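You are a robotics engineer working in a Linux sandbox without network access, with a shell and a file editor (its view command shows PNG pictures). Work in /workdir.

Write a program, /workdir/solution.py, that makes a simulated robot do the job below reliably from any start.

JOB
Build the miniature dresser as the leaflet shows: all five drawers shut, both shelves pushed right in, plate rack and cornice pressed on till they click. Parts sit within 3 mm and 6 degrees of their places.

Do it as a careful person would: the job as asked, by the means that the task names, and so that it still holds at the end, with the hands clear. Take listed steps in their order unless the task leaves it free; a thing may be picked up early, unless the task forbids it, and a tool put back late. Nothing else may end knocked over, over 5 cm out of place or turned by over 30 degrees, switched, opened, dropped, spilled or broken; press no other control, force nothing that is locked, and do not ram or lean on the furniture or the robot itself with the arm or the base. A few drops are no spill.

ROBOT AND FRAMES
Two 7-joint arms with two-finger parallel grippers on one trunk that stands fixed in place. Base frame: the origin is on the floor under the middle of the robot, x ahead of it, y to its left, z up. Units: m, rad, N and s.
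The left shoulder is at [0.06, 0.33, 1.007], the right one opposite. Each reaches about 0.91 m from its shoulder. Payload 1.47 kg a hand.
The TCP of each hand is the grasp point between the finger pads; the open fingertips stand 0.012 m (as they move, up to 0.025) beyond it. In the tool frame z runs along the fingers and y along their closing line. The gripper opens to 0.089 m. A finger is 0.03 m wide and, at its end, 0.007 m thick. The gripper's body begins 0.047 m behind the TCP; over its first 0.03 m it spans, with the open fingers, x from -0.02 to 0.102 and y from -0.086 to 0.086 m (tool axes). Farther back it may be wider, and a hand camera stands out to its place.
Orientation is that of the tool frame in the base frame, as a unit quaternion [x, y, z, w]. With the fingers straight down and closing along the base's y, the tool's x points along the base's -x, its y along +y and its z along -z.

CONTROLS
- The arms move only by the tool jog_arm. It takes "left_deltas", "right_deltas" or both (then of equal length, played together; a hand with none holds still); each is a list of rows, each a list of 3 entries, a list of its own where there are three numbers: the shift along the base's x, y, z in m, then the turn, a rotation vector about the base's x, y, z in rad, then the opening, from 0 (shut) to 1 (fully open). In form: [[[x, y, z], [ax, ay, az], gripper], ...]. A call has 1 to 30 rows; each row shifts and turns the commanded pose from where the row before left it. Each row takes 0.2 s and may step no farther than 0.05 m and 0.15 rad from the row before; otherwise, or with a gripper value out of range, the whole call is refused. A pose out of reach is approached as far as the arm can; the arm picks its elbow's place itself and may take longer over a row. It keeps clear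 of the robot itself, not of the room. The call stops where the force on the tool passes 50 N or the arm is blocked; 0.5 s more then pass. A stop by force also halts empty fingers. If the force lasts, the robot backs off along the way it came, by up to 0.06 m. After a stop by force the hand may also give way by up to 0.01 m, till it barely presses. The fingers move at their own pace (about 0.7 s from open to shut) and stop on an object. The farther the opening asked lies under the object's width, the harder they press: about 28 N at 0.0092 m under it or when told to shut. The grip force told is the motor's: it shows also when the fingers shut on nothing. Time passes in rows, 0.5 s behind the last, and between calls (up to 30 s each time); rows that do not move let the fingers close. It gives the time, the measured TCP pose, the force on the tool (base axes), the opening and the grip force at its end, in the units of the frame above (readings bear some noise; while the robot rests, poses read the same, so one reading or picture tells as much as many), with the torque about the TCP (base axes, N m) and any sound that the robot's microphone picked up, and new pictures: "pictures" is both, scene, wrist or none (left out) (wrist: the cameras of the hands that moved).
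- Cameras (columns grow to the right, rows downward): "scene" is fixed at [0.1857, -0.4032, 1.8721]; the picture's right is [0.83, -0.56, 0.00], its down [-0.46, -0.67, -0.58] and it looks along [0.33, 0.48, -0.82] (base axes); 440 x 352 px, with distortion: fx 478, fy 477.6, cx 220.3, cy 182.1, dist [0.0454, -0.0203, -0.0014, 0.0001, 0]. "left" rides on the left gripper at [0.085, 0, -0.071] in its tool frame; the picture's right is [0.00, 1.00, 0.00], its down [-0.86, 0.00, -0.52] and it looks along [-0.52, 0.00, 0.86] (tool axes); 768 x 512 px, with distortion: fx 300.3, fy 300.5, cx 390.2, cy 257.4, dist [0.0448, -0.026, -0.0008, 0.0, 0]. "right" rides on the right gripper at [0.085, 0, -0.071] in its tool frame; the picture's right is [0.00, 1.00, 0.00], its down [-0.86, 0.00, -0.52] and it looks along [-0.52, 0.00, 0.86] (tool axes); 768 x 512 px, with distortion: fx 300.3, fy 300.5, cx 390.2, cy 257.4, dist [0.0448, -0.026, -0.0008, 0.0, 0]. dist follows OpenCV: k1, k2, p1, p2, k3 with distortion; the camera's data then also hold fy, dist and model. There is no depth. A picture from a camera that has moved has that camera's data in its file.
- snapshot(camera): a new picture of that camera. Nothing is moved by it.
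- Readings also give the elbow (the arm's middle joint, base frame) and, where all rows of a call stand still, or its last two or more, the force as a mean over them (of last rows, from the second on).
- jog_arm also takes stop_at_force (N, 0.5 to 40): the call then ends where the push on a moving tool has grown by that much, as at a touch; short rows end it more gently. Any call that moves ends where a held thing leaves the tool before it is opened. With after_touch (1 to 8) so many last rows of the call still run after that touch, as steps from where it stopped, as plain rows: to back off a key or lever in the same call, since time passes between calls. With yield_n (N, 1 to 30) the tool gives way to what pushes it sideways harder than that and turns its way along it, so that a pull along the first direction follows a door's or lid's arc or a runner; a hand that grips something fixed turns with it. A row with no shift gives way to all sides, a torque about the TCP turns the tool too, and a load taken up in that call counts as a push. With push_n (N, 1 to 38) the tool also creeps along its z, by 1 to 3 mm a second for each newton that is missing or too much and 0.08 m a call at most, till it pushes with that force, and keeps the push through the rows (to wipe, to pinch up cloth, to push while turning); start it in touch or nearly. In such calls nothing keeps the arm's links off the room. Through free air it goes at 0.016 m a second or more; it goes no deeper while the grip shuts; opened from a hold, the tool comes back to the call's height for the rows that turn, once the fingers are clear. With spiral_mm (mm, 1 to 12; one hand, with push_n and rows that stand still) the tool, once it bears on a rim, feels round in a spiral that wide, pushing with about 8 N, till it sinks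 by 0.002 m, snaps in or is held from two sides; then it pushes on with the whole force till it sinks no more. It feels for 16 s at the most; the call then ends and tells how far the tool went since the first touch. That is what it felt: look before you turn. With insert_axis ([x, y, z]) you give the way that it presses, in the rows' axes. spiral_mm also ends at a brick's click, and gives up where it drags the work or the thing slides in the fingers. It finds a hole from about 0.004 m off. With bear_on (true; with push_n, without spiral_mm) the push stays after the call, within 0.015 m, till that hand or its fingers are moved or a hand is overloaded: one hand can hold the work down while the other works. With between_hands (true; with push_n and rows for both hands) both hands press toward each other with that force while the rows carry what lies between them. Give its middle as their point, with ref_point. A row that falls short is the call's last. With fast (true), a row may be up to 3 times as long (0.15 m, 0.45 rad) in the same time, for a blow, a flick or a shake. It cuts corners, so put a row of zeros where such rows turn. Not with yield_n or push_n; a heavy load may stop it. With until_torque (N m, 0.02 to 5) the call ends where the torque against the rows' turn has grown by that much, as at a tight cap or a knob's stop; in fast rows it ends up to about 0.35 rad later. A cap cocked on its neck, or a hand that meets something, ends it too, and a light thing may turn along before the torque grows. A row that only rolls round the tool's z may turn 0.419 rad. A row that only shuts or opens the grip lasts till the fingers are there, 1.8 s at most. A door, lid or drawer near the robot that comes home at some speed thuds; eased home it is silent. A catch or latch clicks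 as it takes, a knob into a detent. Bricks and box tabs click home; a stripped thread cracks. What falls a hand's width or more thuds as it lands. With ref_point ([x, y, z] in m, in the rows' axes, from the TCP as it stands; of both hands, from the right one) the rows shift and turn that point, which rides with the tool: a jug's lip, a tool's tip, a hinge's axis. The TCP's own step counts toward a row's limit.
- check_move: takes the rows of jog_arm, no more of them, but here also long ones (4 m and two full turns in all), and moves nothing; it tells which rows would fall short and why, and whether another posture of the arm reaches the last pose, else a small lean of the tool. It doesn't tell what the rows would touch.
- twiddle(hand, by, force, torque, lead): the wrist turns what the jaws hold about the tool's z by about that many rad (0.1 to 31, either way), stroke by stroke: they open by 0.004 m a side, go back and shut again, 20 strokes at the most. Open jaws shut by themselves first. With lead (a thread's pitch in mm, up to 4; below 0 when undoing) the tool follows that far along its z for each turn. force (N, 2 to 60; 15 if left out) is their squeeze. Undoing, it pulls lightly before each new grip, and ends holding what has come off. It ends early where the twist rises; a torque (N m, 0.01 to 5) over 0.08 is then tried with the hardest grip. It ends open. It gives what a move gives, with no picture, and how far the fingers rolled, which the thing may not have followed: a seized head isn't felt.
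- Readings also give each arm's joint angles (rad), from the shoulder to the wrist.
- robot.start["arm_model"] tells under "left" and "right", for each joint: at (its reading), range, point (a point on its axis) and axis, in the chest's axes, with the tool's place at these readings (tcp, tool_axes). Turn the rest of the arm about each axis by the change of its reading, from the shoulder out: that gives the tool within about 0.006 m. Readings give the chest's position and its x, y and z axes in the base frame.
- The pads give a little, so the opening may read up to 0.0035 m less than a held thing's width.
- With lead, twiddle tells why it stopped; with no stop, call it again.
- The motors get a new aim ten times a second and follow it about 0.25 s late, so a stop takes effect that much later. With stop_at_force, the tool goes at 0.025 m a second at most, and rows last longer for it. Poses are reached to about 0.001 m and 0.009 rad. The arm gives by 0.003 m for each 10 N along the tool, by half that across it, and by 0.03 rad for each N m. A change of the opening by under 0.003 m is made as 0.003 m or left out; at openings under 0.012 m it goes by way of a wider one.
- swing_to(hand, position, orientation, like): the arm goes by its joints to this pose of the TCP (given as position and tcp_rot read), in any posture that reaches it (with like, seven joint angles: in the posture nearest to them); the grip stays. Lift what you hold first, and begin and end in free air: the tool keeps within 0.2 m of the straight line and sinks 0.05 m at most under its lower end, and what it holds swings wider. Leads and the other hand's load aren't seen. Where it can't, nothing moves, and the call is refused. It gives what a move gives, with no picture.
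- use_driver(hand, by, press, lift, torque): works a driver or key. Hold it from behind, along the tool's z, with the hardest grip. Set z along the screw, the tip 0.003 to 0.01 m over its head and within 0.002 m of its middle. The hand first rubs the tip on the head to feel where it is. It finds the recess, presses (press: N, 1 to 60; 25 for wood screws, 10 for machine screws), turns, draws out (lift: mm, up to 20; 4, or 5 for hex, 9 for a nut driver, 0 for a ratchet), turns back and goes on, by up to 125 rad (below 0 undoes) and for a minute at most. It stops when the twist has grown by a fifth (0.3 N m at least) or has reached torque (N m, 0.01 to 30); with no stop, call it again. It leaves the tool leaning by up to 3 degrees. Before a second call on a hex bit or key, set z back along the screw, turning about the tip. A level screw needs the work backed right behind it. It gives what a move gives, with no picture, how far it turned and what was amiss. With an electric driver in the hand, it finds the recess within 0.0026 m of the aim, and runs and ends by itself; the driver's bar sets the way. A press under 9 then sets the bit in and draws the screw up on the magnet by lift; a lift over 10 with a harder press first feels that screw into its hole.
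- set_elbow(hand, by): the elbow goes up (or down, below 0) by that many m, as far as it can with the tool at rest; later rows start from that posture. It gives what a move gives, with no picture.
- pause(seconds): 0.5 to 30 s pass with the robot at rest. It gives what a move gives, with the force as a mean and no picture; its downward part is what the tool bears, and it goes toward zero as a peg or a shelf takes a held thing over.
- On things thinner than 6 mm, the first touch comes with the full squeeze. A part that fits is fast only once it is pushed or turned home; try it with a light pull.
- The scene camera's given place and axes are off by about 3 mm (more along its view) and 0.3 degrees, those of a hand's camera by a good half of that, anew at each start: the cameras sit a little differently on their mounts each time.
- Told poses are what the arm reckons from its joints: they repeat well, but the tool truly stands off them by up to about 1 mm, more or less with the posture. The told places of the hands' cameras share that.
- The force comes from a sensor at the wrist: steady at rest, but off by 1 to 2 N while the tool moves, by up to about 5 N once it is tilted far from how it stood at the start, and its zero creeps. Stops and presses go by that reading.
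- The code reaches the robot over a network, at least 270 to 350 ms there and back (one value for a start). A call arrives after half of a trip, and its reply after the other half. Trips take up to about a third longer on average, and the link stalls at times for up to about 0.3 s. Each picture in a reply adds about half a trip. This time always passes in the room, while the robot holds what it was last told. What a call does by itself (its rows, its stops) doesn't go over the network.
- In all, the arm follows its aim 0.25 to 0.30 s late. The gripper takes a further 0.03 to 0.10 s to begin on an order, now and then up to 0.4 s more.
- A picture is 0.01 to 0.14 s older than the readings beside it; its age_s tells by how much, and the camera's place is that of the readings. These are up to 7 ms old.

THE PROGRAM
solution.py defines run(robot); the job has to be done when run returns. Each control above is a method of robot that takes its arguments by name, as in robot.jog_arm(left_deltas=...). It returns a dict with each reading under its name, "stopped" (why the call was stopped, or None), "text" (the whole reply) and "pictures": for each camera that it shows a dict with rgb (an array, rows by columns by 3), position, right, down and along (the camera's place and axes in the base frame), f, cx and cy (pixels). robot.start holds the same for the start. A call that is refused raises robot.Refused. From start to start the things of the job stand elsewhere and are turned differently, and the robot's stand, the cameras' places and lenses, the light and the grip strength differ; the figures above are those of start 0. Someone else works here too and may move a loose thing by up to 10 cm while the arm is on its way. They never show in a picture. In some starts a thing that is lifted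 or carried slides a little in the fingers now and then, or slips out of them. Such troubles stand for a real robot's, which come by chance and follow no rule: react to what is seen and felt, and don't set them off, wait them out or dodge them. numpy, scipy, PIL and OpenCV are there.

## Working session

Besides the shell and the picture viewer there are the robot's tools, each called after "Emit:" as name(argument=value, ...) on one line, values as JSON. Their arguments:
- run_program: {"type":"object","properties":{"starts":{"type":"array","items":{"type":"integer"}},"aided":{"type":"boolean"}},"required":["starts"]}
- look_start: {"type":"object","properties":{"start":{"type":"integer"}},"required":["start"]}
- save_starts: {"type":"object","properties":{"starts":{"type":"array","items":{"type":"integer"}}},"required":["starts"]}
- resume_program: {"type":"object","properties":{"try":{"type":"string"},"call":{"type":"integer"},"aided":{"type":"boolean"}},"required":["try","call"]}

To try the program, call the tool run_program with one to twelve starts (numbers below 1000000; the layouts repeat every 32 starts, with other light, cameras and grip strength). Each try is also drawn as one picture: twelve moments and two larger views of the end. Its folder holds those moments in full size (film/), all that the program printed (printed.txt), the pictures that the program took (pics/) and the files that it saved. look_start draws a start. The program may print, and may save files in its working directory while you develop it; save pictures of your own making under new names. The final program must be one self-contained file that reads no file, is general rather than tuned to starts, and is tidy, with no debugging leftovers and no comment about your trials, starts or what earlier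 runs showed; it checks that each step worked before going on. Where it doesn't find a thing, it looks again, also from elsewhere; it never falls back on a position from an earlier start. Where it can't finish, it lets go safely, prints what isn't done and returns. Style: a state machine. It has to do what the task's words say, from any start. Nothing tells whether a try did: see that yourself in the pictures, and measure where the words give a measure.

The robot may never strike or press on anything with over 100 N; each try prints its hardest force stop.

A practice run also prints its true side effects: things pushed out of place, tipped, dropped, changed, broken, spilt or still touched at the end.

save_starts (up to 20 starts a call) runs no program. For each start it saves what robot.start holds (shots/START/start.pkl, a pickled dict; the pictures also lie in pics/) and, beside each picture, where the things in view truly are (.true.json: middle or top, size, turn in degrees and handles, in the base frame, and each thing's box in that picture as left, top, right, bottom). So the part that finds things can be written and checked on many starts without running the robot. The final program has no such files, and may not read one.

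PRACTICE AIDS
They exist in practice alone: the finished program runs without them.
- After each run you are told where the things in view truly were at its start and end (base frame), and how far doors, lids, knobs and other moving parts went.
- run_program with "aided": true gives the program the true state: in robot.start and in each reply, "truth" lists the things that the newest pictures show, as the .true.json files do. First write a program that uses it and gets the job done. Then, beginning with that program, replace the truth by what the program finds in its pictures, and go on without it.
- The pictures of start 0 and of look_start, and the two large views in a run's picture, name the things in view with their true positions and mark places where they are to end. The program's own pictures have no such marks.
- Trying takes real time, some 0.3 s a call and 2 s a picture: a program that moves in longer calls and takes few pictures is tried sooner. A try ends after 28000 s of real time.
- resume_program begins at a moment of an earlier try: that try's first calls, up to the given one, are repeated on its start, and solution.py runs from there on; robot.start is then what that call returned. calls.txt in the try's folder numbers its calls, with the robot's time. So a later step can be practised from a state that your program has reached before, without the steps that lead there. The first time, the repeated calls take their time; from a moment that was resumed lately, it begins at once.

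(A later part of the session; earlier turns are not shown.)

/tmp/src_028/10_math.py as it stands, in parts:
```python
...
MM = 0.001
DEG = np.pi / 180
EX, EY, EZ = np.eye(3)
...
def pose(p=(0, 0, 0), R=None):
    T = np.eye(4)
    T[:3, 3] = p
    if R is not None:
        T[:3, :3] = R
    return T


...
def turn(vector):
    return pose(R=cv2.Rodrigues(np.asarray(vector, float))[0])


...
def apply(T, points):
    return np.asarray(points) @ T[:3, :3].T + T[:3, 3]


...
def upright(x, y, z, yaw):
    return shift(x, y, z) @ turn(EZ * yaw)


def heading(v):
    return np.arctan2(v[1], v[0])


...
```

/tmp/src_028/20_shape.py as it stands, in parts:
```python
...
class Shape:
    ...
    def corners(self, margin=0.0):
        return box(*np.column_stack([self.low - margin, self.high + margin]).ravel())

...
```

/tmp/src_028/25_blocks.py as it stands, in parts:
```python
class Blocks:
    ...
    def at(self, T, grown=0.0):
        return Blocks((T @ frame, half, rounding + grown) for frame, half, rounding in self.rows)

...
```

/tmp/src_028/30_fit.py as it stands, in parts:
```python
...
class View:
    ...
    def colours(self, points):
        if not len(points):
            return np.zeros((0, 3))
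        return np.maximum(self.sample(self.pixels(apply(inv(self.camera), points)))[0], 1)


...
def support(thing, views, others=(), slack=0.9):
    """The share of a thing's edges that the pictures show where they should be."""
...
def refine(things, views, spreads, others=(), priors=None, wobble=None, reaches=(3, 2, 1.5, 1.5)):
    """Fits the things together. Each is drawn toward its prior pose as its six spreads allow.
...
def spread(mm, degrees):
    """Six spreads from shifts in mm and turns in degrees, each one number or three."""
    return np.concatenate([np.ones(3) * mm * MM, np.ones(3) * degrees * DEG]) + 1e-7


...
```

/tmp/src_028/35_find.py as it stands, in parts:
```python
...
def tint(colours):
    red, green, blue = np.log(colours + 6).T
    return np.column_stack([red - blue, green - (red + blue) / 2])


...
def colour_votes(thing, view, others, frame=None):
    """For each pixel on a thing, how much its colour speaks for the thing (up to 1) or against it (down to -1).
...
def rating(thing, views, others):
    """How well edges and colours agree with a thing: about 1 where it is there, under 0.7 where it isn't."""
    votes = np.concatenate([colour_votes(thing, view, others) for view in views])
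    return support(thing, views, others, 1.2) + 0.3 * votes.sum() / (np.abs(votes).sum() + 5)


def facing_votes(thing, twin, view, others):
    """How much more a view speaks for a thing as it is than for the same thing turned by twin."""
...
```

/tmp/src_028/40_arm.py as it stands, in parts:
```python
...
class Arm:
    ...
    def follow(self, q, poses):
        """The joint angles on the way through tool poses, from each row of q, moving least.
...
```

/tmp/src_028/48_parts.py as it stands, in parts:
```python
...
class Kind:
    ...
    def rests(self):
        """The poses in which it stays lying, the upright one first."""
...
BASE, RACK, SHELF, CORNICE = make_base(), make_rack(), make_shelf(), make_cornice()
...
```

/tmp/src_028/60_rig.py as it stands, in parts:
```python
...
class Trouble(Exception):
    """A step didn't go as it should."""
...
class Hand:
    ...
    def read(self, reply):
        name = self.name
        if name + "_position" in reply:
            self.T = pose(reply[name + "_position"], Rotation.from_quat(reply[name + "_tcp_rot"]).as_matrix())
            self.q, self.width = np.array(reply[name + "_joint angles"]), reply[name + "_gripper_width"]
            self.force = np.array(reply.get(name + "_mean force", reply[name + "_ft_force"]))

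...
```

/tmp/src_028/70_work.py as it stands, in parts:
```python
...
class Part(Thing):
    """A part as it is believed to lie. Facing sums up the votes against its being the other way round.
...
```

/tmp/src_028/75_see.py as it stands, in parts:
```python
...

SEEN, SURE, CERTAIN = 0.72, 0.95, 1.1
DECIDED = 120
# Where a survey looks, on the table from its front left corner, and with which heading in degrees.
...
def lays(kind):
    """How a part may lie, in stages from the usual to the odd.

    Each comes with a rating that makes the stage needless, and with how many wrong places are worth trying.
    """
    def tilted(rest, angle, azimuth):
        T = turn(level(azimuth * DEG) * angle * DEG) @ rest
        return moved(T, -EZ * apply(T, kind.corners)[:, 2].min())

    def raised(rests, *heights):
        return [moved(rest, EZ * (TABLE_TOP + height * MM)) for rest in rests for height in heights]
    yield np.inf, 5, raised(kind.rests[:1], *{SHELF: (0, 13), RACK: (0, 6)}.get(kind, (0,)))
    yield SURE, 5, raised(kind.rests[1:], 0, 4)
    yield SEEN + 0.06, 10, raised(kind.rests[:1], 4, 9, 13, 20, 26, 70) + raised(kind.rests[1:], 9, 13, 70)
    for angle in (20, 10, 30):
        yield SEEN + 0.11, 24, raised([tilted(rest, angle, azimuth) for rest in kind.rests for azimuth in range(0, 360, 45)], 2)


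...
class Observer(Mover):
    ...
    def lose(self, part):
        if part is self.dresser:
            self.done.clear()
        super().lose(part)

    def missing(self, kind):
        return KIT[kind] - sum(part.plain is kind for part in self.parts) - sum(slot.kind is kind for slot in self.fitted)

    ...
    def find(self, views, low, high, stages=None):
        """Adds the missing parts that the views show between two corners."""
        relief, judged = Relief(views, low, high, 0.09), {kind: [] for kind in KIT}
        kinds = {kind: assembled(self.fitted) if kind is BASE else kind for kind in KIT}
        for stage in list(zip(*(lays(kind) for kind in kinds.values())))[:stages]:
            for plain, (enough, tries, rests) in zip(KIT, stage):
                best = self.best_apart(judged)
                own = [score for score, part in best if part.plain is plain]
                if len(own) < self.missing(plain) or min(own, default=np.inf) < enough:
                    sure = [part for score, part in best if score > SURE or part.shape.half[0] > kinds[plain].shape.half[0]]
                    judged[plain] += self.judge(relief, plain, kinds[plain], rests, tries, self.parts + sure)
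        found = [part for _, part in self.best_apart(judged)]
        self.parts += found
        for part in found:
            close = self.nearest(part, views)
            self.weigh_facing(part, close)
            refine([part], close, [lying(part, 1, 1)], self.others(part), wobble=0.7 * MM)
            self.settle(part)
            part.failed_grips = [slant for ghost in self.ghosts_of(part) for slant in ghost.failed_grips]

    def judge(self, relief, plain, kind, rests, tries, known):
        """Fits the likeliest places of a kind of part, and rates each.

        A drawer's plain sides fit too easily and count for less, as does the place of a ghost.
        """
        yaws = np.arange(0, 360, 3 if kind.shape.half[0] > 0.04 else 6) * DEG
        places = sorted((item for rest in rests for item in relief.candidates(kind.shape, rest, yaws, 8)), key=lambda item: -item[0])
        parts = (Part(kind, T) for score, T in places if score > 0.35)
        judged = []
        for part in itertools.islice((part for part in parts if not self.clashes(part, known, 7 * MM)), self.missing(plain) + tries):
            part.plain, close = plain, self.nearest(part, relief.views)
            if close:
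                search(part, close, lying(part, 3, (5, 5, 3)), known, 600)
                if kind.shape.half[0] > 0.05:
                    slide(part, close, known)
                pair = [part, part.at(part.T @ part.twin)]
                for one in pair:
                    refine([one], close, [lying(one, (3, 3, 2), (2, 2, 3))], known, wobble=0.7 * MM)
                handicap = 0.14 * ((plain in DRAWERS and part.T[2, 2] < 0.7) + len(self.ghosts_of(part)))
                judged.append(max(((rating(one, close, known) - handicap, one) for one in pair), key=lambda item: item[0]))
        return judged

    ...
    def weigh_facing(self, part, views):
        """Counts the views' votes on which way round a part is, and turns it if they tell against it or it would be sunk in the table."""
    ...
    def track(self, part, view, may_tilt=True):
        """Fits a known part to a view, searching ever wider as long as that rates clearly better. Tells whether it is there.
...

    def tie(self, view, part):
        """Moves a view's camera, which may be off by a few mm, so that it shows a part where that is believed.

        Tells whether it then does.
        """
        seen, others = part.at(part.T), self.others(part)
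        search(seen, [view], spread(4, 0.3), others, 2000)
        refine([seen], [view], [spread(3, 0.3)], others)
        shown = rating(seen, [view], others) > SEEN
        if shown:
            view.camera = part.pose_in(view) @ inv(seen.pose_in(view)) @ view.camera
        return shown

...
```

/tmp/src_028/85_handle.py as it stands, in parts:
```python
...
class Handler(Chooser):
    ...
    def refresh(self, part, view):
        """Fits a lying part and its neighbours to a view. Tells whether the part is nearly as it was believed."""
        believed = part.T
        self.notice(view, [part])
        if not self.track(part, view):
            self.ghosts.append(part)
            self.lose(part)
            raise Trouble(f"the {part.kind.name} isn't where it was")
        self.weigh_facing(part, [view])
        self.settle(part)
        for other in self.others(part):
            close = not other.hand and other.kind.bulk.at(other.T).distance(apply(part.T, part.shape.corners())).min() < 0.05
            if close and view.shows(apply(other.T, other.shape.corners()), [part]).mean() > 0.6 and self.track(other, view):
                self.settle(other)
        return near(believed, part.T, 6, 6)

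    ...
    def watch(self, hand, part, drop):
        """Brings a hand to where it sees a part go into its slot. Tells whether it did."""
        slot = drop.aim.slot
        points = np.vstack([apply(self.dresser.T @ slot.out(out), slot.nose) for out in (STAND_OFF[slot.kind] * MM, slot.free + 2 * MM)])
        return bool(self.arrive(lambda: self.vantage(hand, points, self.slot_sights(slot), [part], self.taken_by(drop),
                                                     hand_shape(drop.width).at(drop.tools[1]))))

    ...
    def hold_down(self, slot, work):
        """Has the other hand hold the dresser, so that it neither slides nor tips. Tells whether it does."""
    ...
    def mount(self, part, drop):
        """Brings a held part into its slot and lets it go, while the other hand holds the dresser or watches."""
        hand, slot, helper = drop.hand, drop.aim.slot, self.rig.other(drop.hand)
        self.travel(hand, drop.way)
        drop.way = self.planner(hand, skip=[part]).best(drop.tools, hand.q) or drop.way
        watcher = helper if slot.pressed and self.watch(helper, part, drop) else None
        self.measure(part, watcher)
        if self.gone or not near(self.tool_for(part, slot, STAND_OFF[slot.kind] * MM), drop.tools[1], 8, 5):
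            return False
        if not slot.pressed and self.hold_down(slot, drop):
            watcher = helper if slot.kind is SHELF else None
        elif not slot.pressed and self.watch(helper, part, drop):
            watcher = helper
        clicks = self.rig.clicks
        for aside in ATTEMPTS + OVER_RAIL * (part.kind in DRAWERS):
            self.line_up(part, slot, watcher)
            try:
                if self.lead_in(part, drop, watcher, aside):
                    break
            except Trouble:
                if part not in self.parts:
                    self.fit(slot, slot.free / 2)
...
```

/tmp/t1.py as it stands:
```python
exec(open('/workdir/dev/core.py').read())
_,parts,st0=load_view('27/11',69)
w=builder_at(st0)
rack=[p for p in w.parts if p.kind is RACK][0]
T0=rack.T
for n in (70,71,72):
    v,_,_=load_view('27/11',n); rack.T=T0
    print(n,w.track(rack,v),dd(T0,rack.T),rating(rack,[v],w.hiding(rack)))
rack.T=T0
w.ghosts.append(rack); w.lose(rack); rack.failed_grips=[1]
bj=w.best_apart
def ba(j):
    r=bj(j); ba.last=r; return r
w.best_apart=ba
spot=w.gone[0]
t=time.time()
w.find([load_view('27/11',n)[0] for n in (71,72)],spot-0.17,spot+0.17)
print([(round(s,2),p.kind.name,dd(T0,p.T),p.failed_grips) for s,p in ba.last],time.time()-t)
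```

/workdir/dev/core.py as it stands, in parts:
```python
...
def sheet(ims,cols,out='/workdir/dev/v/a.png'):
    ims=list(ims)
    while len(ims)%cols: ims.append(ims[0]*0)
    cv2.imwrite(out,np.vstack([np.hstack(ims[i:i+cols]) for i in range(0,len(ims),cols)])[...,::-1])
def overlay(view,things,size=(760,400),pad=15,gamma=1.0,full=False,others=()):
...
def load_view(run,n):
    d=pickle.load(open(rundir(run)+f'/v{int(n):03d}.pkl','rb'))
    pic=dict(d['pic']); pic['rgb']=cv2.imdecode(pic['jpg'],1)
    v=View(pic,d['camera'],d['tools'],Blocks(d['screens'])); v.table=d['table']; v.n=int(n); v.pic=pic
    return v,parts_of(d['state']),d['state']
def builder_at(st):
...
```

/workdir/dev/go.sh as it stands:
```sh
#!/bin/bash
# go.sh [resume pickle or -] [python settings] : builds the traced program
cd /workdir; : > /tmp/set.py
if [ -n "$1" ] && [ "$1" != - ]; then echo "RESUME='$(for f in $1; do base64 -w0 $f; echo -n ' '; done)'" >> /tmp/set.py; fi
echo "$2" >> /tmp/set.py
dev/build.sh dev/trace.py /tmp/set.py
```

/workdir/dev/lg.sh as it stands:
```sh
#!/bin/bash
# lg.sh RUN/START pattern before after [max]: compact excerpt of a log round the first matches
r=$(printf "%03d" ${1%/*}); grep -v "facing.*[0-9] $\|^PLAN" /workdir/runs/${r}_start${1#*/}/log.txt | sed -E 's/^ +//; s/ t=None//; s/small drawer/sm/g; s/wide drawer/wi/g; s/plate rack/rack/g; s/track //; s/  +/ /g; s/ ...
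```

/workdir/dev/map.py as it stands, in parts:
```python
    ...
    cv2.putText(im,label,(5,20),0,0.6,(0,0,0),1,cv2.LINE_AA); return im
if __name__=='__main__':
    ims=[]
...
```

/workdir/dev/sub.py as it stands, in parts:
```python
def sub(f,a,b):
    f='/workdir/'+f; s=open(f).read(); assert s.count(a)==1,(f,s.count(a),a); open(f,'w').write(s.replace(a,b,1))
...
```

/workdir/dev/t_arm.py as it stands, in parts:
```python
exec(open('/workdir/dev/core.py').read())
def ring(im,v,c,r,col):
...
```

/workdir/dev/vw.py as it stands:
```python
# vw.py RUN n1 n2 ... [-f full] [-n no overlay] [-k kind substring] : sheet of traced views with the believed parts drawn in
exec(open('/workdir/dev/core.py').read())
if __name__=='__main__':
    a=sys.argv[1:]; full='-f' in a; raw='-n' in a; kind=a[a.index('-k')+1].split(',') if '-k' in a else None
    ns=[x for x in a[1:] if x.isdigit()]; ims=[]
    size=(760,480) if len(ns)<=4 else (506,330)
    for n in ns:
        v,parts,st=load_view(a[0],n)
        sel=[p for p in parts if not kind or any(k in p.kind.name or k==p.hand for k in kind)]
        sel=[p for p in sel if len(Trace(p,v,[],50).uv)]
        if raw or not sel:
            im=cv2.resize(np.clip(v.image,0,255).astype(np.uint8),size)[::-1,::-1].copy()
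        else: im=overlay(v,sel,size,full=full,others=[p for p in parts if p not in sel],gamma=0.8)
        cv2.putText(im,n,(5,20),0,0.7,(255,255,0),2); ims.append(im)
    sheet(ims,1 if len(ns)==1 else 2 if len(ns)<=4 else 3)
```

View /workdir/dev/v/a.png

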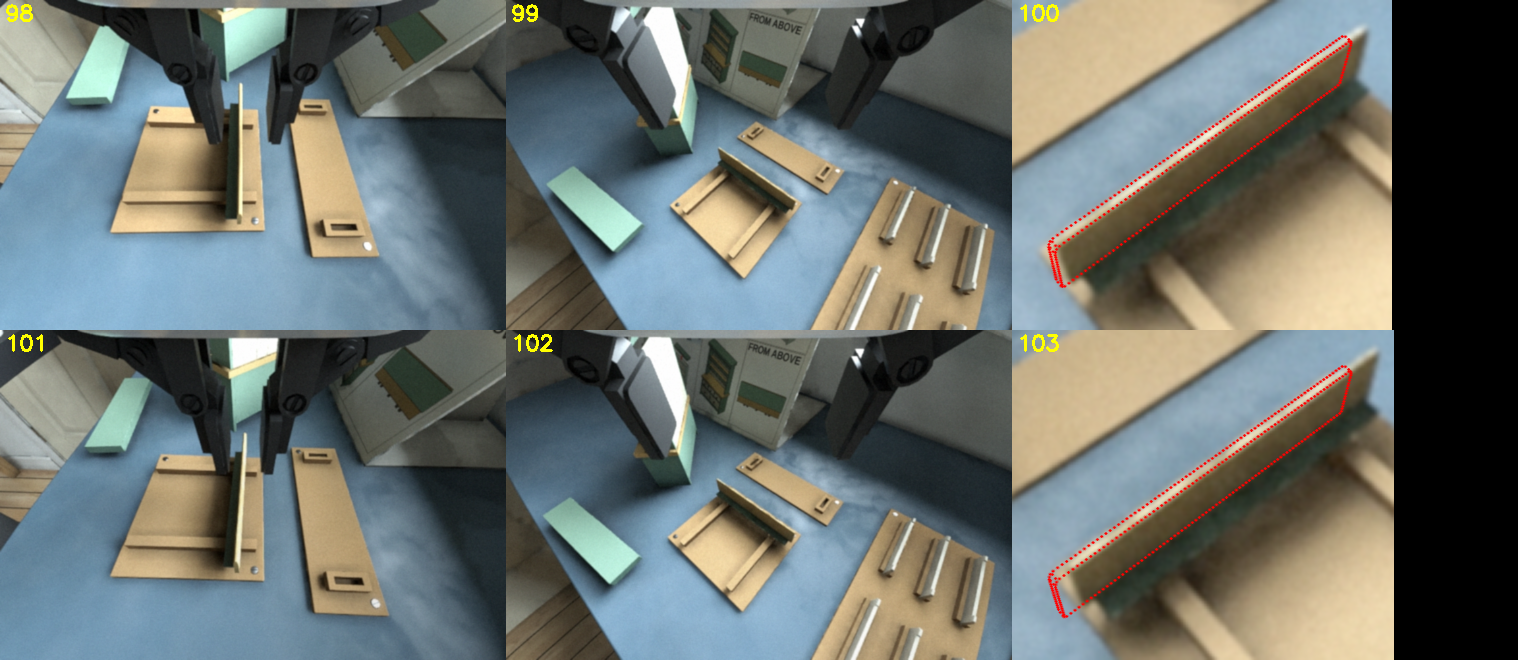

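```bash
cd /workdir; cat > /tmp/t4.py <<'E'
exec(open('/workdir/dev/core.py').read())
def test(run,ns,kind):
    views=[load_view(run,n)[0] for n in ns]
    _,_,st=load_view(run,ns[-1]); w=builder_at(st)
    p=[p for p in w.parts if p.kind is kind and not p.hand][-1]; w.parts.remove(p); spot=apply(p.T,p.shape.centre)
    bj=w.best_apart
    def ba(j):
        r=bj(j); ba.last=r; ba.all=j; return r
    w.best_apart=ba; t=time.time()
    w.find(views,spot-0.17,spot+0.17)
    print(run,ns,[(round(s,2),apply(q.T,q.shape.centre).round(3),round(heading(q.T[:,0])/DEG),round(np.arccos(q.T[2,2])/DEG)) for s,q in ba.last],sorted([round(float(s),2) for s,q in ba.all[kind]])[::-1][:6],'%.0fs'%(time.time()-t))
if __name__=='__main__':
    test('28/32',(99,100),SHELF); test('28/32',(102,103),SHELF); test('28/32',(80,81),SHELF)
E
python3 /tmp/t4.py
cat > /tmp/e.py <<'E'
exec(open('/workdir/dev/sub.py').read())
f='src/75_see.py'
sub(f,'''    yield np.inf, 5, raised(kind.rests[:1], *{SHELF: (0, 13), RACK: (0, 6)}.get(kind, (0,)))
    yield SURE, 5, raised(kind.rests[1:], 0, 4)
''','''    on_holder = {SHELF: (13,), RACK: (6,)}.get(kind, ())
    yield np.inf, 5, raised(kind.rests[:1], 0, *on_holder)
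    yield SURE, 5, raised(kind.rests[1:], 0, 4, *on_holder * (kind is SHELF))
''')
sub(f,'''        """Adds the missing parts that the views show between two corners."""''','''        """Adds the missing parts that the views show between two corners. Each ghost of a kind has its odd lays tried sooner."""''')
sub(f,'''                if len(own) < self.missing(plain) or min(own, default=np.inf) < enough:
''','''                doubt = DOUBT * sum(ghost.plain is plain for ghost in self.ghosts)
                if len(own) < self.missing(plain) or min(own, default=np.inf) < enough + doubt:
''')
sub(f,'''handicap = 0.14 * ((''','''handicap = DOUBT * ((''')
sub(f,'''SEEN, SURE, CERTAIN = 0.72, 0.95, 1.1
''','''# Ratings from which a part counts as seen, and what a doubtful place is marked down by.
SEEN, SURE, CERTAIN, DOUBT = 0.72, 0.95, 1.1, 0.14
''')
E
python3 /tmp/e.py; python3 /tmp/t4.py
```

```text
28/32 (99, 100) [(np.float64(1.03), array([ 0.672, -0.066,  0.75 ]), 88, 89)] [1.03, 0.68, 0.6, 0.49, 0.45, 0.42] 7s
28/32 (102, 103) [(np.float64(1.03), array([ 0.673, -0.068,  0.747]), 88, 90)] [1.03, 0.7, 0.69, 0.56, 0.55, 0.48] 8s
28/32 (80, 81) [(np.float64(0.84), array([ 0.672, -0.067,  0.752]), 88, 88)] [0.84, 0.83, 0.81, 0.8, 0.79, 0.76] 35s
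28/32 (99, 100) [(np.float64(1.03), array([ 0.669, -0.063,  0.757]), 89, 88)] [1.03, 1.03, 0.68, 0.6, 0.49, 0.45] 6s
28/32 (102, 103) [(np.float64(1.06), array([ 0.669, -0.064,  0.756]), 90, 88)] [1.06, 1.03, 0.7, 0.69, 0.48, 0.41] 6s
28/32 (80, 81) [(np.float64(0.86), array([ 0.669, -0.064,  0.757]), 89, 87)] [0.86, 0.8, 0.72, 0.69, 0.5, 0.45] 6s
```

```bash
cd /workdir; cat > /tmp/t5.py <<'E'
exec(open('/tmp/t4.py').read().split("if __name__")[0])
views=[load_view('28/32',n)[0] for n in (98,99,100)]
_,_,st=load_view('28/32',100); w=builder_at(st)
p=[p for p in w.parts if p.kind is SHELF][-1]; w.parts.remove(p)
true=upright(0.661,-0.064,0.755,-90*DEG)@turn(EX*90*DEG)@pose(-SHELF.shape.centre)
q=Part(SHELF,true); refine([q],views[1:],[spread(2,1)],w.parts,wobble=0.7*MM); print(dd(true,q.T))
tw=q.at(q.T@q.twin); refine([tw],views[1:],[spread(2,1)],w.parts,wobble=0.7*MM)
ims=[]
for one in (q,tw):
    for v in views:
        cv=colour_votes(one,v,w.parts)
        print(v.n,'rating %.2f support %.2f'%(rating(one,[v],w.parts),support(one,[v],w.parts,1.2)),'votes %.2f'%cv.mean(),len(cv),'facing %.0f'%facing_votes(one,one.twin,v,w.parts),'white',v.white,'grain',v.grain, v.table)
        ims.append(overlay(v,[one],(506,400),gamma=0.6))
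    print(rating(one,views[1:],w.parts))
sheet(ims,3)
v=views[2]
for nm,pt in (('rail top',(0,3,7)),('rail face',(0,1.5,11)),('board',(0,14,3.1)),('edge',(0,24.3,1.5))):
    for v in views[1:]:
        c=v.colours(apply(q.T,np.array([(x,pt[1],pt[2]) for x in (-40,-10,10,40)])*MM)); print(nm,c.mean(0).round(),(tint(c)-v.table).mean(0).round(2))
E
python3 /tmp/t5.py
```

```text
[ 0.3 -0.6 -0.1 -1.6 -0.2  0.2]
98 rating 0.93 support 0.75 votes 0.35 2526 facing 850 white [254.8048 254.8597 242.7381] grain 2.119765281677246 [-0.359   0.0556]
99 rating 0.96 support 0.88 votes 0.14 1496 facing -34 white [254.9357 254.9362 254.9303] grain 2.2895398139953613 [-0.3597  0.055 ]
100 rating 0.91 support 0.86 votes 0.09 1507 facing -27 white [254.827  254.9383 254.8864] grain 2.2821338176727295 [-0.359   0.0544]
0.9467775426553209
98 rating 0.50 support 0.63 votes -0.38 2364 facing -851 white [254.8048 254.8597 242.7381] grain 2.119765281677246 [-0.359   0.0556]
99 rating 1.09 support 0.92 votes 0.28 972 facing 40 white [254.9357 254.9362 254.9303] grain 2.2895398139953613 [-0.3597  0.055 ]
100 rating 1.03 support 0.91 votes 0.19 980 facing 34 white [254.827  254.9383 254.8864] grain 2.2821338176727295 [-0.359   0.0544]
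1.0682736820523857
rail top [29. 37. 28.] [0.38 0.18]
rail top [30. 38. 30.] [0.37 0.16]
rail face [44. 46. 35.] [0.56 0.08]
rail face [40. 44. 34.] [0.51 0.1 ]
board [74. 60. 36.] [1.   0.08]
board [72. 60. 36.] [0.99 0.09]
edge [221. 211. 175.] [0.58 0.01]
edge [224. 218. 186.] [0.54 0.01]
```

View /workdir/dev/v/a.png

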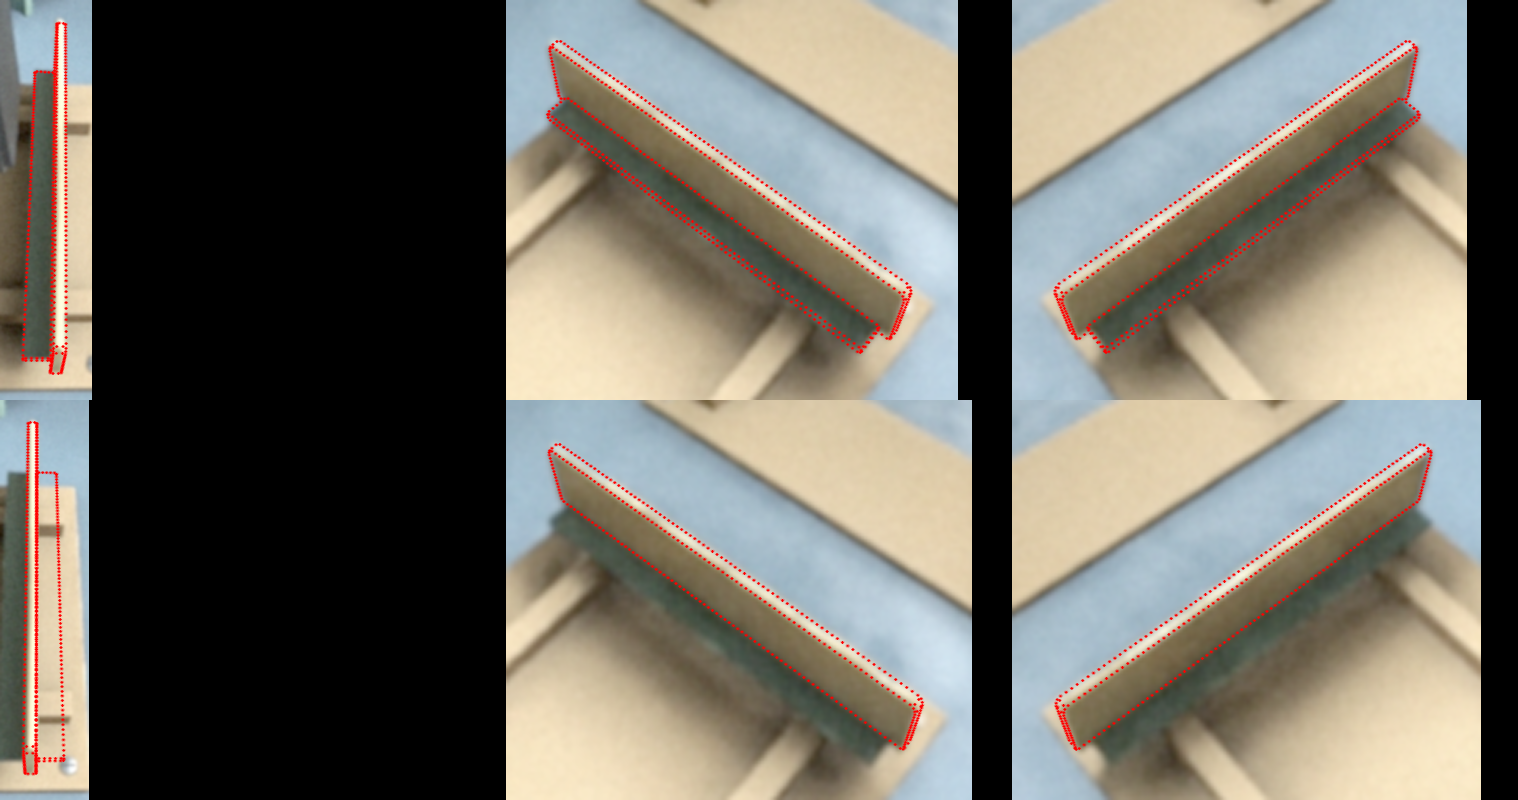

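```bash
cd /workdir; cat > /tmp/e.py <<'E'
exec(open('/workdir/dev/sub.py').read())
f='src/75_see.py'
sub(f,'''    def tie(self, view, part):
''','''    def follow(self, part, view):
        """Tracks a part and weighs its facing. One that doesn't show may be the other way round. Tells whether it is there."""
        believed = part.T
        if not self.track(part, view):
            part.T = believed @ part.twin
            if part.facing >= 3 * DECIDED or not self.track(part, view):
                part.T = believed
                return False
            part.facing = 0.0
        self.weigh_facing(part, [view])
        return True

    def tie(self, view, part):
''')
f='src/85_handle.py'
sub(f,'''        if not self.track(part, view):
            self.ghosts.append(part)
            self.lose(part)
            raise Trouble(f"the {part.kind.name} isn't where it was")
        self.weigh_facing(part, [view])
''','''        if not self.follow(part, view):
            self.ghosts.append(part)
            self.lose(part)
            raise Trouble(f"the {part.kind.name} isn't where it was")
''')
sub(f,'''        if not self.track(part, view):
            raise Trouble(f"the {part.kind.name} doesn't show in the {part.hand} hand")
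        self.weigh_facing(part, [view])
''','''        if not self.follow(part, view):
            raise Trouble(f"the {part.kind.name} doesn't show in the {part.hand} hand")
''')
E
python3 /tmp/e.py; for s in 32 34 41; do echo "=== $s"; W=170 dev/lg.sh 28/$s "TROUBLE.*lined up" 24 3 2 | grep -v "^RECOVER\|^SURVEY"; done
```

```text
=== 32
v35 sm left [0 -0.3 -0.6|-2.6 0.1 -0.1] r1.03
v35 base [-0.3 0.6 0.6|0.2 0 -0.2] r1.11
measure v35 [0.3 -71.4 19.1|-2.9 0.1 0.1] left 71.4 aside 16.9 ang 2.9 dresser [-0.3 0.7 0.6|0.2 -0.1 -0.3]
tips right c3.3 [-0.76 -0.44 -0.47] [-24.43 12.99 86.36]
v36 base [0 -1.3 0.2|-0.3 0.1 0.3] r1.17
bear 13 right calls 2 df [-0.7 -0.8 7.2] moved [-0.1 -0.1 -0.2] aim [-2. -1.74 -9.54]
v37 sm left [0 -0.1 0.1|-0.1 0 -0.1] r1.03
v37 base [-0.3 1.2 -0.2|0.1 0 -0.1] r1.06
measure v37 [0.1 -51.5 -0.4|-0.2 0.2 0.3] left 51.6 aside 0.6 ang 0.4 dresser [-0.3 1.2 -0.2|0.2 0 -0.1]
touch 10 False moved 5.0 short 3.0 [-4.3 2.7 2.3]
bear 13 right calls 1 df [1.6 0.7 0.5] moved [ 0.1 -0.1 -0.1] aim [ -2.79 -1.74 -10.59]
v38 sm left [0 -0.2 0.1|-0.6 0 0] r1.02
v38 base [-0.3 0.2 -0.1|-0.2 0 -0.3] r1.00
measure v38 [0.3 -40.9 0.6|-0.8 -0.2 0.8] left 41.1 aside 0.4 ang 1.2 dresser [-0.3 0.3 -0.1|-0.1 -0.1 -0.5]
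relax left 1 [-0.3 -1.8 1.6]
lead_in False [[-0.1, -0.1, 0.2], [1.9, -0.2, 11.1]]
v39 sm left [0 0.1 0|0.6 0 0] r1.04
v39 base [0.2 -0.2 0.2|-0.1 0.1 0.1] r1.07
measure v39 [-0.8 -49.8 -1.0|0.6 -0.2 0] left 49.9 aside 1.0 ang 0.7 dresser [0.2 -0.3 0.2|-0.1 0.1 0.1]
touch 10 False moved 8.7 short 0.5 [ 0. -0.4 1. ]
v40 sm left [0 -7.2 7.6|-46.9 -0.1 0] r1.03 TRUTH off 9mm yaw 0 tilt 46
v40 base [0.4 0.1 -0.2|0.2 0 -0.1] r0.83
measure v40 [0.1 -44.5 8.5|-47.3 0.2 0.5] left 57.4 aside 27.5 ang 47.3 dresser [0.5 0.2 -0.2|0.3 -0.2 -0.4]
lead_in False [[-0.1, 0.0, 0], [1.0, -0.5, 11.5]]
TROUBLE the left sm can't be lined up call 182 v 40
relax right 1 [0. 0. 1.5]
DELIVER left sm call 184 t=405.7 cpu 290
=== 34
v71 rack right [-0.2 -0.1 0.3|-0.1 0.2 -0.1] r1.15
tie v72 rack True [0.64 0.11 2.6 ]
v72 base [-0.9 0.9 1.6|0.1 0.1 0.2] r1.14
measure v72 [-0.5 0.5 51.0|0.1 0 -0.2] left 51.1 aside 0.8 ang 0.2 dresser [-1.0 0.8 1.8|0.1 0.1 0.2]
v73 rack right [0 -0.1 -0.1|0 -0.1 0] r1.16
tie v74 rack True [0.68 0.02 2.76]
v74 base [0.4 0 -0.2|0 0 0.1] r1.12
measure v74 [-1.4 0.4 12.5|0 -0.1 -0.3] left 12.6 aside 1.6 ang 0.3 dresser [0.1 -0.1 0|0 0.1 0.1]
v75 rack right [-0.1 0 0|0 0 0] r1.15
tie v76 rack True [0.57 0.29 2.94]
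v76 base [0 0.1 0.1|0 -0.1 0] r1.12
measure v76 [-1.4 0.5 12.4|0 0 0.3] left 12.4 aside 1.7 ang 0.3 dresser [-0.1 0 0.2|0.1 -0.1 -0.1]
v77 rack right [0 0 0|0 0 0] r1.15
tie v78 rack True [0.4 0.27 2.52]
v78 base [0.4 0.3 -0.3|0 -0.1 0.1] r1.12
measure v78 [-1.4 0.5 12.4|-0.1 0 0.2] left 12.4 aside 1.6 ang 0.2 dresser [0.1 0.2 -0.1|0.1 0 0.1]
v79 rack right [-0.1 0 0|0 0 0] r1.15
tie v80 rack True [0.51 0.25 2.68]
v80 base [0.1 0.1 -0.2|-0.1 0 0] r1.12
measure v80 [-1.4 0.5 12.4|-0.2 0 0.2] left 12.4 aside 1.6 ang 0.3 dresser [0 0 0|0 0 0]
v81 rack right [0 0 0|0 0 0] r1.15
tie v82 rack True [0.51 0.25 2.65]
v82 base [0.2 0.1 -0.2|-0.1 0 0] r1.13
measure v82 [-1.4 0.5 12.4|-0.1 0 0.2] left 12.4 aside 1.6 ang 0.2 dresser [0 0 0|0 0 0]
TROUBLE the rack can't be lined up call 361 v 82
DELIVER rack call 361 cpu 171
move rack r c0.2 pick - g[ 3. 0. 99.] o38 slot left 0 o44
=== 41
v34 base [-0.1 -0.9 0.4|-0.4 0 0.2] r1.13
tie v35 base True [07 -0.22 0.65]
v35 wi left [0.8 9.1 1.1|0.3 0 0.1] r1.09 TRUTH off 10mm yaw -0 tilt 1
measure v35 [0.4 -39.2 -0.6|1.5 -0.1 -0.4] left 40 aside 0.9 ang 1.6 dresser [-0.1 -1.0 0.5|-0.4 0 0.2]
v36 wi left [-0.5 -9.2 -0.9|-1.5 -0.1 0] r0.97
v36 base [0 0.5 0.1|0.4 0.2 -0.1] r1.04
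tie v37 base True [-0.43 -0.96 -0.82]
v37 wi left [3.8 -3.5 4.0|-2.6 3.3 6.4] r1.10 TRUTH off 7mm yaw 6 tilt 5
measure v37 [2.8 -62.4 3.7|-4.7 2.9 5.4] left 65.2 aside 2.1 ang 7.8 dresser [0 0.6 0.1|0.4 0.2 -0.2]
v38 wi left [-1.9 -1.0 0.4|-0.2 -2.0 -4.1] r0.93 TRUTH off 6mm yaw 1 tilt -2
v38 base [0.1 0.1 0|-0.2 -0.2 0.2] r1.07
tie v39 base True [ 0.06 -0.12 0.08]
v39 wi left [1.2 1.7 -1.5|2.1 0.1 0] r1.09 TRUTH off 7mm yaw 1 tilt -1
measure v39 [-0.4 -50.4 -0.6|0.3 -1.7 -4.4] left 52.7 aside 3.1 ang 4.7 dresser [-0.2 0 0|-0.2 -0.1 0.2]
v40 wi left [0.1 -0.5 0.2|-0.2 0 0] r0.89 TRUTH off 8mm yaw 1 tilt -2
v40 base [0.2 -0.5 -0.2|-0.4 0.2 0.1] r1.06
tie v41 base True [ 0.05 -1.07 0.35]
v41 wi left [-0.2 0.5 -1.0|1.6 0 0] r1.09 TRUTH off 8mm yaw 1 tilt -2
measure v41 [-2.1 -48.3 -2.5|3.8 -0.3 -0.3] left 50.2 aside 2.0 ang 3.8 dresser [0.4 0.2 -0.4|-0.3 0.2 0.1]
v42 wi left [-4.0 -2.3 3.0|-3.7 -0.3 -0.3] r1.01 TRUTH off 5mm yaw 1 tilt 4
v42 base [-0.2 -0.6 0.2|0.2 -0.1 0.2] r1.15
tie v43 base True [ 0.24 -1.14 0.22]
v43 wi left [1.6 3.8 -3.7|3.6 -0.7 -0.7] r1.04
measure v43 [-2.2 -48.5 -1.7|-0.1 -0.5 -1.1] left 49.1 aside 2.6 ang 1.2 dresser [-0.2 -0.3 0.1|0.2 -0.1 0.2]
TROUBLE the right wi can't be lined up call 144 v 43
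DELIVER right wi call 144 cpu 105
move wi l c4.4 pick - g[-3. -7. 23.] o68 slot left 21 o74
v44 wi left [-3.1 0.8 -0.6|-0.2 0 -0.1] r1.13
v44 base [-0.1 -0.2 0.6|0.3 0 -0.1] r0.93
measure v44 [-2.7 -68.5 18.7|-0.6 0 0] left 68.5 aside 18.4 ang 0.6 dresser [-0.1 -0.3 0.6|0.3 0 -0.1]
tips None
v45 wi left [0 -0.1 0.1|0.1 0 0] r1.10
v45 base [0.1 0.1 -0.6|-0.6 0 -0.1] r1.14
tie v46 base True [ 0.46 -0.64 0.6 ]
v46 wi left [1.2 0.6 0.2|0.7 0 0] r1.12
measure v46 [0.6 -49.5 -0.6|1.4 0.1 0] left 50.1 aside 0.8 ang 1.4 dresser [0 -0.9 -0.2|-0.7 0 0.1]
v47 wi left [-1.0 0.1 -0.6|-0.6 0 0] r1.14
v47 base [-0.2 1.2 0|0.9 -0.1 -0.2] r1.04
tie v48 base True [01 07 -0.51]
v48 wi left [1.3 0.6 -0.3|1.4 0.1 -0.1] r1.07
measure v48 [-0.6 -50.4 -0.1|-0.7 0.2 0.1] left 50.4 aside 1.0 ang 0.7 dresser [-0.1 0.5 0.2|0.8 -0.1 -0.1]
touch 6 False moved 8.0 short 0.6 [-0.2 0.2 -0.3]
v49 wi left [-0.8 -0.2 -0.3|-0.8 -0.1 0.1] r1.15
v49 base [-0.5 1.7 -0.3|0.3 -0.1 -0.3] r1.09
tie v50 base True [-0.27 -0.54 -0.78]
v50 wi left [7.6 -4.1 -4.6|-2.0 -13.4 8.4] r1.15 TRUTH off 8mm yaw 10 tilt 14
measure v50 [7.4 -42.5 -3.5|-3.1 -13.4 8.5] left 47.2 aside 13.8 ang 16.2 dresser [-0.4 1.8 -0.3|0.3 -0.1 -0.3]
lead_in False [[0.1, 0.5, -0.5], [2.7, -0.9, 1.6]]
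TROUBLE the right wi can't be lined up call 158 v 50
DELIVER right wi call 158 t=355.4 cpu 113
move wi l c3.6 pick - g[-1. -4. 29.] o68 table (0.734 0.377 0.730 y-135 t0) o74
```

```bash
cd /workdir; python3 dev/vw.py 28/41 34 35 37 39 49 50 -k left,base; W=170 dev/lg.sh 28/41 "call 158 v 50" 0 60 1 | grep -v "^RECOVER\|^SURVEY" | head -50
```

```text
TROUBLE the right wi can't be lined up call 158 v 50
DELIVER right wi call 158 t=355.4 cpu 113
move wi l c3.6 pick - g[-1. -4. 29.] o68 table (0.734 0.377 0.730 y-135 t0) o74
v51 wi left [-7.3 -1.6 10.6|0 12.4 -9.2] r0.85 TRUTH off 7mm yaw -1 tilt -1
DELIVER right wi call 160 cpu 117
move wi NONE
touch 6 False moved 42.0 short 0.9 [ 0. 0.6 -0.4]
LOSE wi (0.713 0.366 0.736 y-136 t3) v 51
found [('wi', '(0.730 0.346 0.743 y-135 t0)', 325)]
FETCH right wi call 172 cpu 133
move wi l c5.7 pick 0,58,4.97,3.14 g[ 0. -4. 33.] o74 slot left 21 o74
v54 wi [-0.1 -0.1 0.2|0 0 -0.1] r1.15
closed 57.5 (57.7..57.7) [ 0.22 0.46 -0.24]
v55 wi left [0.1 0.5 0.9|-0.6 -0.3 0] r1.08
DELIVER right wi call 181 cpu 136
move wi l c2.7 pick - g[ 0. -5. 32.] o68 slot left 21 o74
v56 wi left [0 0.3 -0.1|0.7 0 0] r1.16
v56 base [0.2 -0.2 0.3|-0.1 0 -0.4] r1.18
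measure v56 [0.4 -70.2 19.3|0.9 0.2 0.6] left 70.9 aside 20.1 ang 1.1 dresser [0.2 -0.2 0.3|-0.1 0 -0.4]
tips right c2.1 [-0.5 -0.29 -0.82] [47.45 8.3 92.74]
v57 base [-1.1 -1.0 0.8|-0.4 0.4 0.1] r1.07
bear 10 right calls 2 df [-0.5 0.8 7.4] moved [ 0. 0.2 -1.1] aim [-1.68 -1.2 -6.26]
v58 wi left [0 -0.1 0|-0.1 0 0] r1.15
v58 base [0.9 1.0 -0.7|0.4 -0.3 0] r1.14
measure v58 [-0.8 -51.1 1.0|-0.4 0.5 0.1] left 51.2 aside 1.3 ang 0.7 dresser [0.9 1.1 -0.7|0.5 -0.3 0]
touch 10 False moved 7.0 short 1.0 [ 0.3 0.6 -0.4]
v59 wi left [0 -0.4 0.1|-0.6 0 0.1] r1.14
v59 base [-0.1 0.1 -0.1|0 0 0.2] r1.17
measure v59 [-0.5 -38.8 1.1|-0.5 0.2 0] left 38.8 aside 0.9 ang 0.6 dresser [-0.1 0.2 -0.1|0.1 0 0.3]
touch 14 False moved 18.0 short 0.5 [ 0.2 0.6 -0.6]
lead_in True [[0.2, 0.6, -0.6], [0.5, 0.8, 8.6]]
relax right 1 [0.7 0.3 1.3]
SEAT right wi call 204 t=472.3 cpu 142
tips left c1.0 [ 0. 0.71 -0.71] [ 30.75 -49.36 37.32]
v60 base [0.5 0 0.2|1.7 0.1 -0.6] r1.07
touch 14 False moved 31.0 short 0.2 [ 0.5 0.7 -0.5]
CHECK right wi call 211 t=488.0 cpu 143
v61 base [-1.0 2.3 0.7|-1.3 -0.1 1.0] r1.07
gauge v61 right wi 0.0
FETCH left sm call 220 cpu 145
move sm l c7.9 pick 0,37,4.97,3.14 g[ 0. -4. 30.] o53 slot left 21 o53
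v62 sm [0.6 -0.9 0.3|0 0 -0.1] r1.12
v62 sm [0.8 0.6 0.5|0.1 0 -0.2] r1.22
closed 37.2 (37.2..37.2) [ 0.21 0.81 -0.48]
v63 sm left [0.1 -0.6 0.5|-0.5 0 -0.1] r1.11
DELIVER left sm call 232 cpu 149
move sm l c4.2 pick - g[-0. -3. 29.] o47 slot left 21 o53
v64 sm left [0 -0.3 0.1|-0.1 0 -0.1] r1.09
v64 base [0.4 -0.6 -0.8|-0.5 0 0.2] r1.15
measure v64 [-0.8 -70.5 19.6|0.7 0 -0.5] left 70.8 aside 20.1 ang 0.8 dresser [0.4 -0.6 -0.8|-0.6 0 0.3]
```

View /workdir/dev/v/a.png

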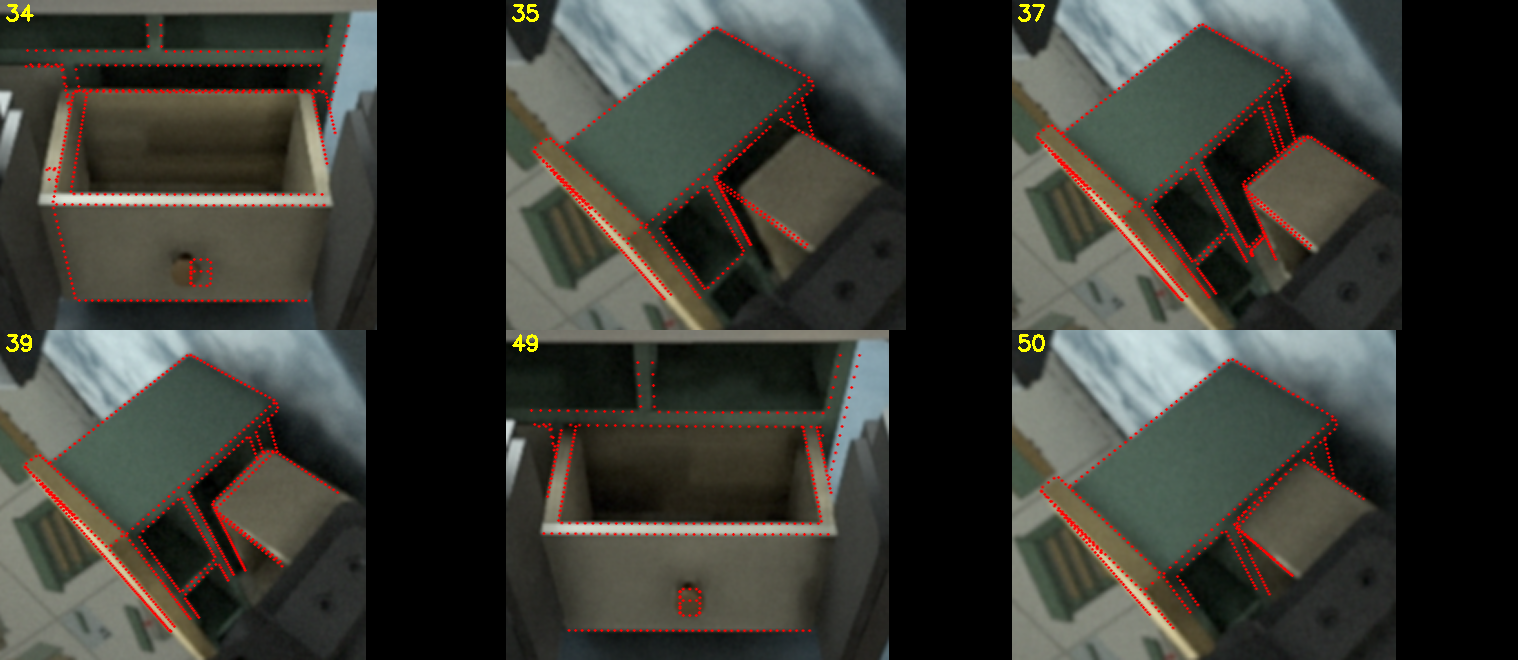

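```bash
cd /workdir; cat > /tmp/e.py <<'E'
exec(open('/workdir/dev/sub.py').read())
f='src/85_handle.py'
sub(f,'''        if not slot.pressed and self.hold_down(slot, drop):
            watcher = helper if slot.kind is SHELF else None
        elif not slot.pressed and self.watch(helper, part, drop):
            watcher = helper
''','''        braced = not slot.pressed and self.hold_down(slot, drop)
        if slot.kind is SHELF and (braced or self.watch(helper, part, drop)):
            watcher = helper
''')
E
python3 /tmp/e.py; python3 /tmp/t1.py; dev/go.sh - "MAX_STEPS=190"; rm -rf /tmp/src_029; cp -r src /tmp/src_029
```

```text
70 True [ 0.7  1.   1.6 -0.   0.5  0.3] 1.2200673416519097
71 True [ 0.6  1.3  1.7 -0.6 -0.1 -0.1] 1.1594762322080443
72 True [ 0.5  0.   0.5 -0.2  0.2  0.1] 1.2101375289166603
[(np.float64(0.8), 'plate rack', array([ 0.5,  0.9,  1.2, -0.3,  0.1, -0.1]), [1])] 84.51669263839722
2996 solution.py
```

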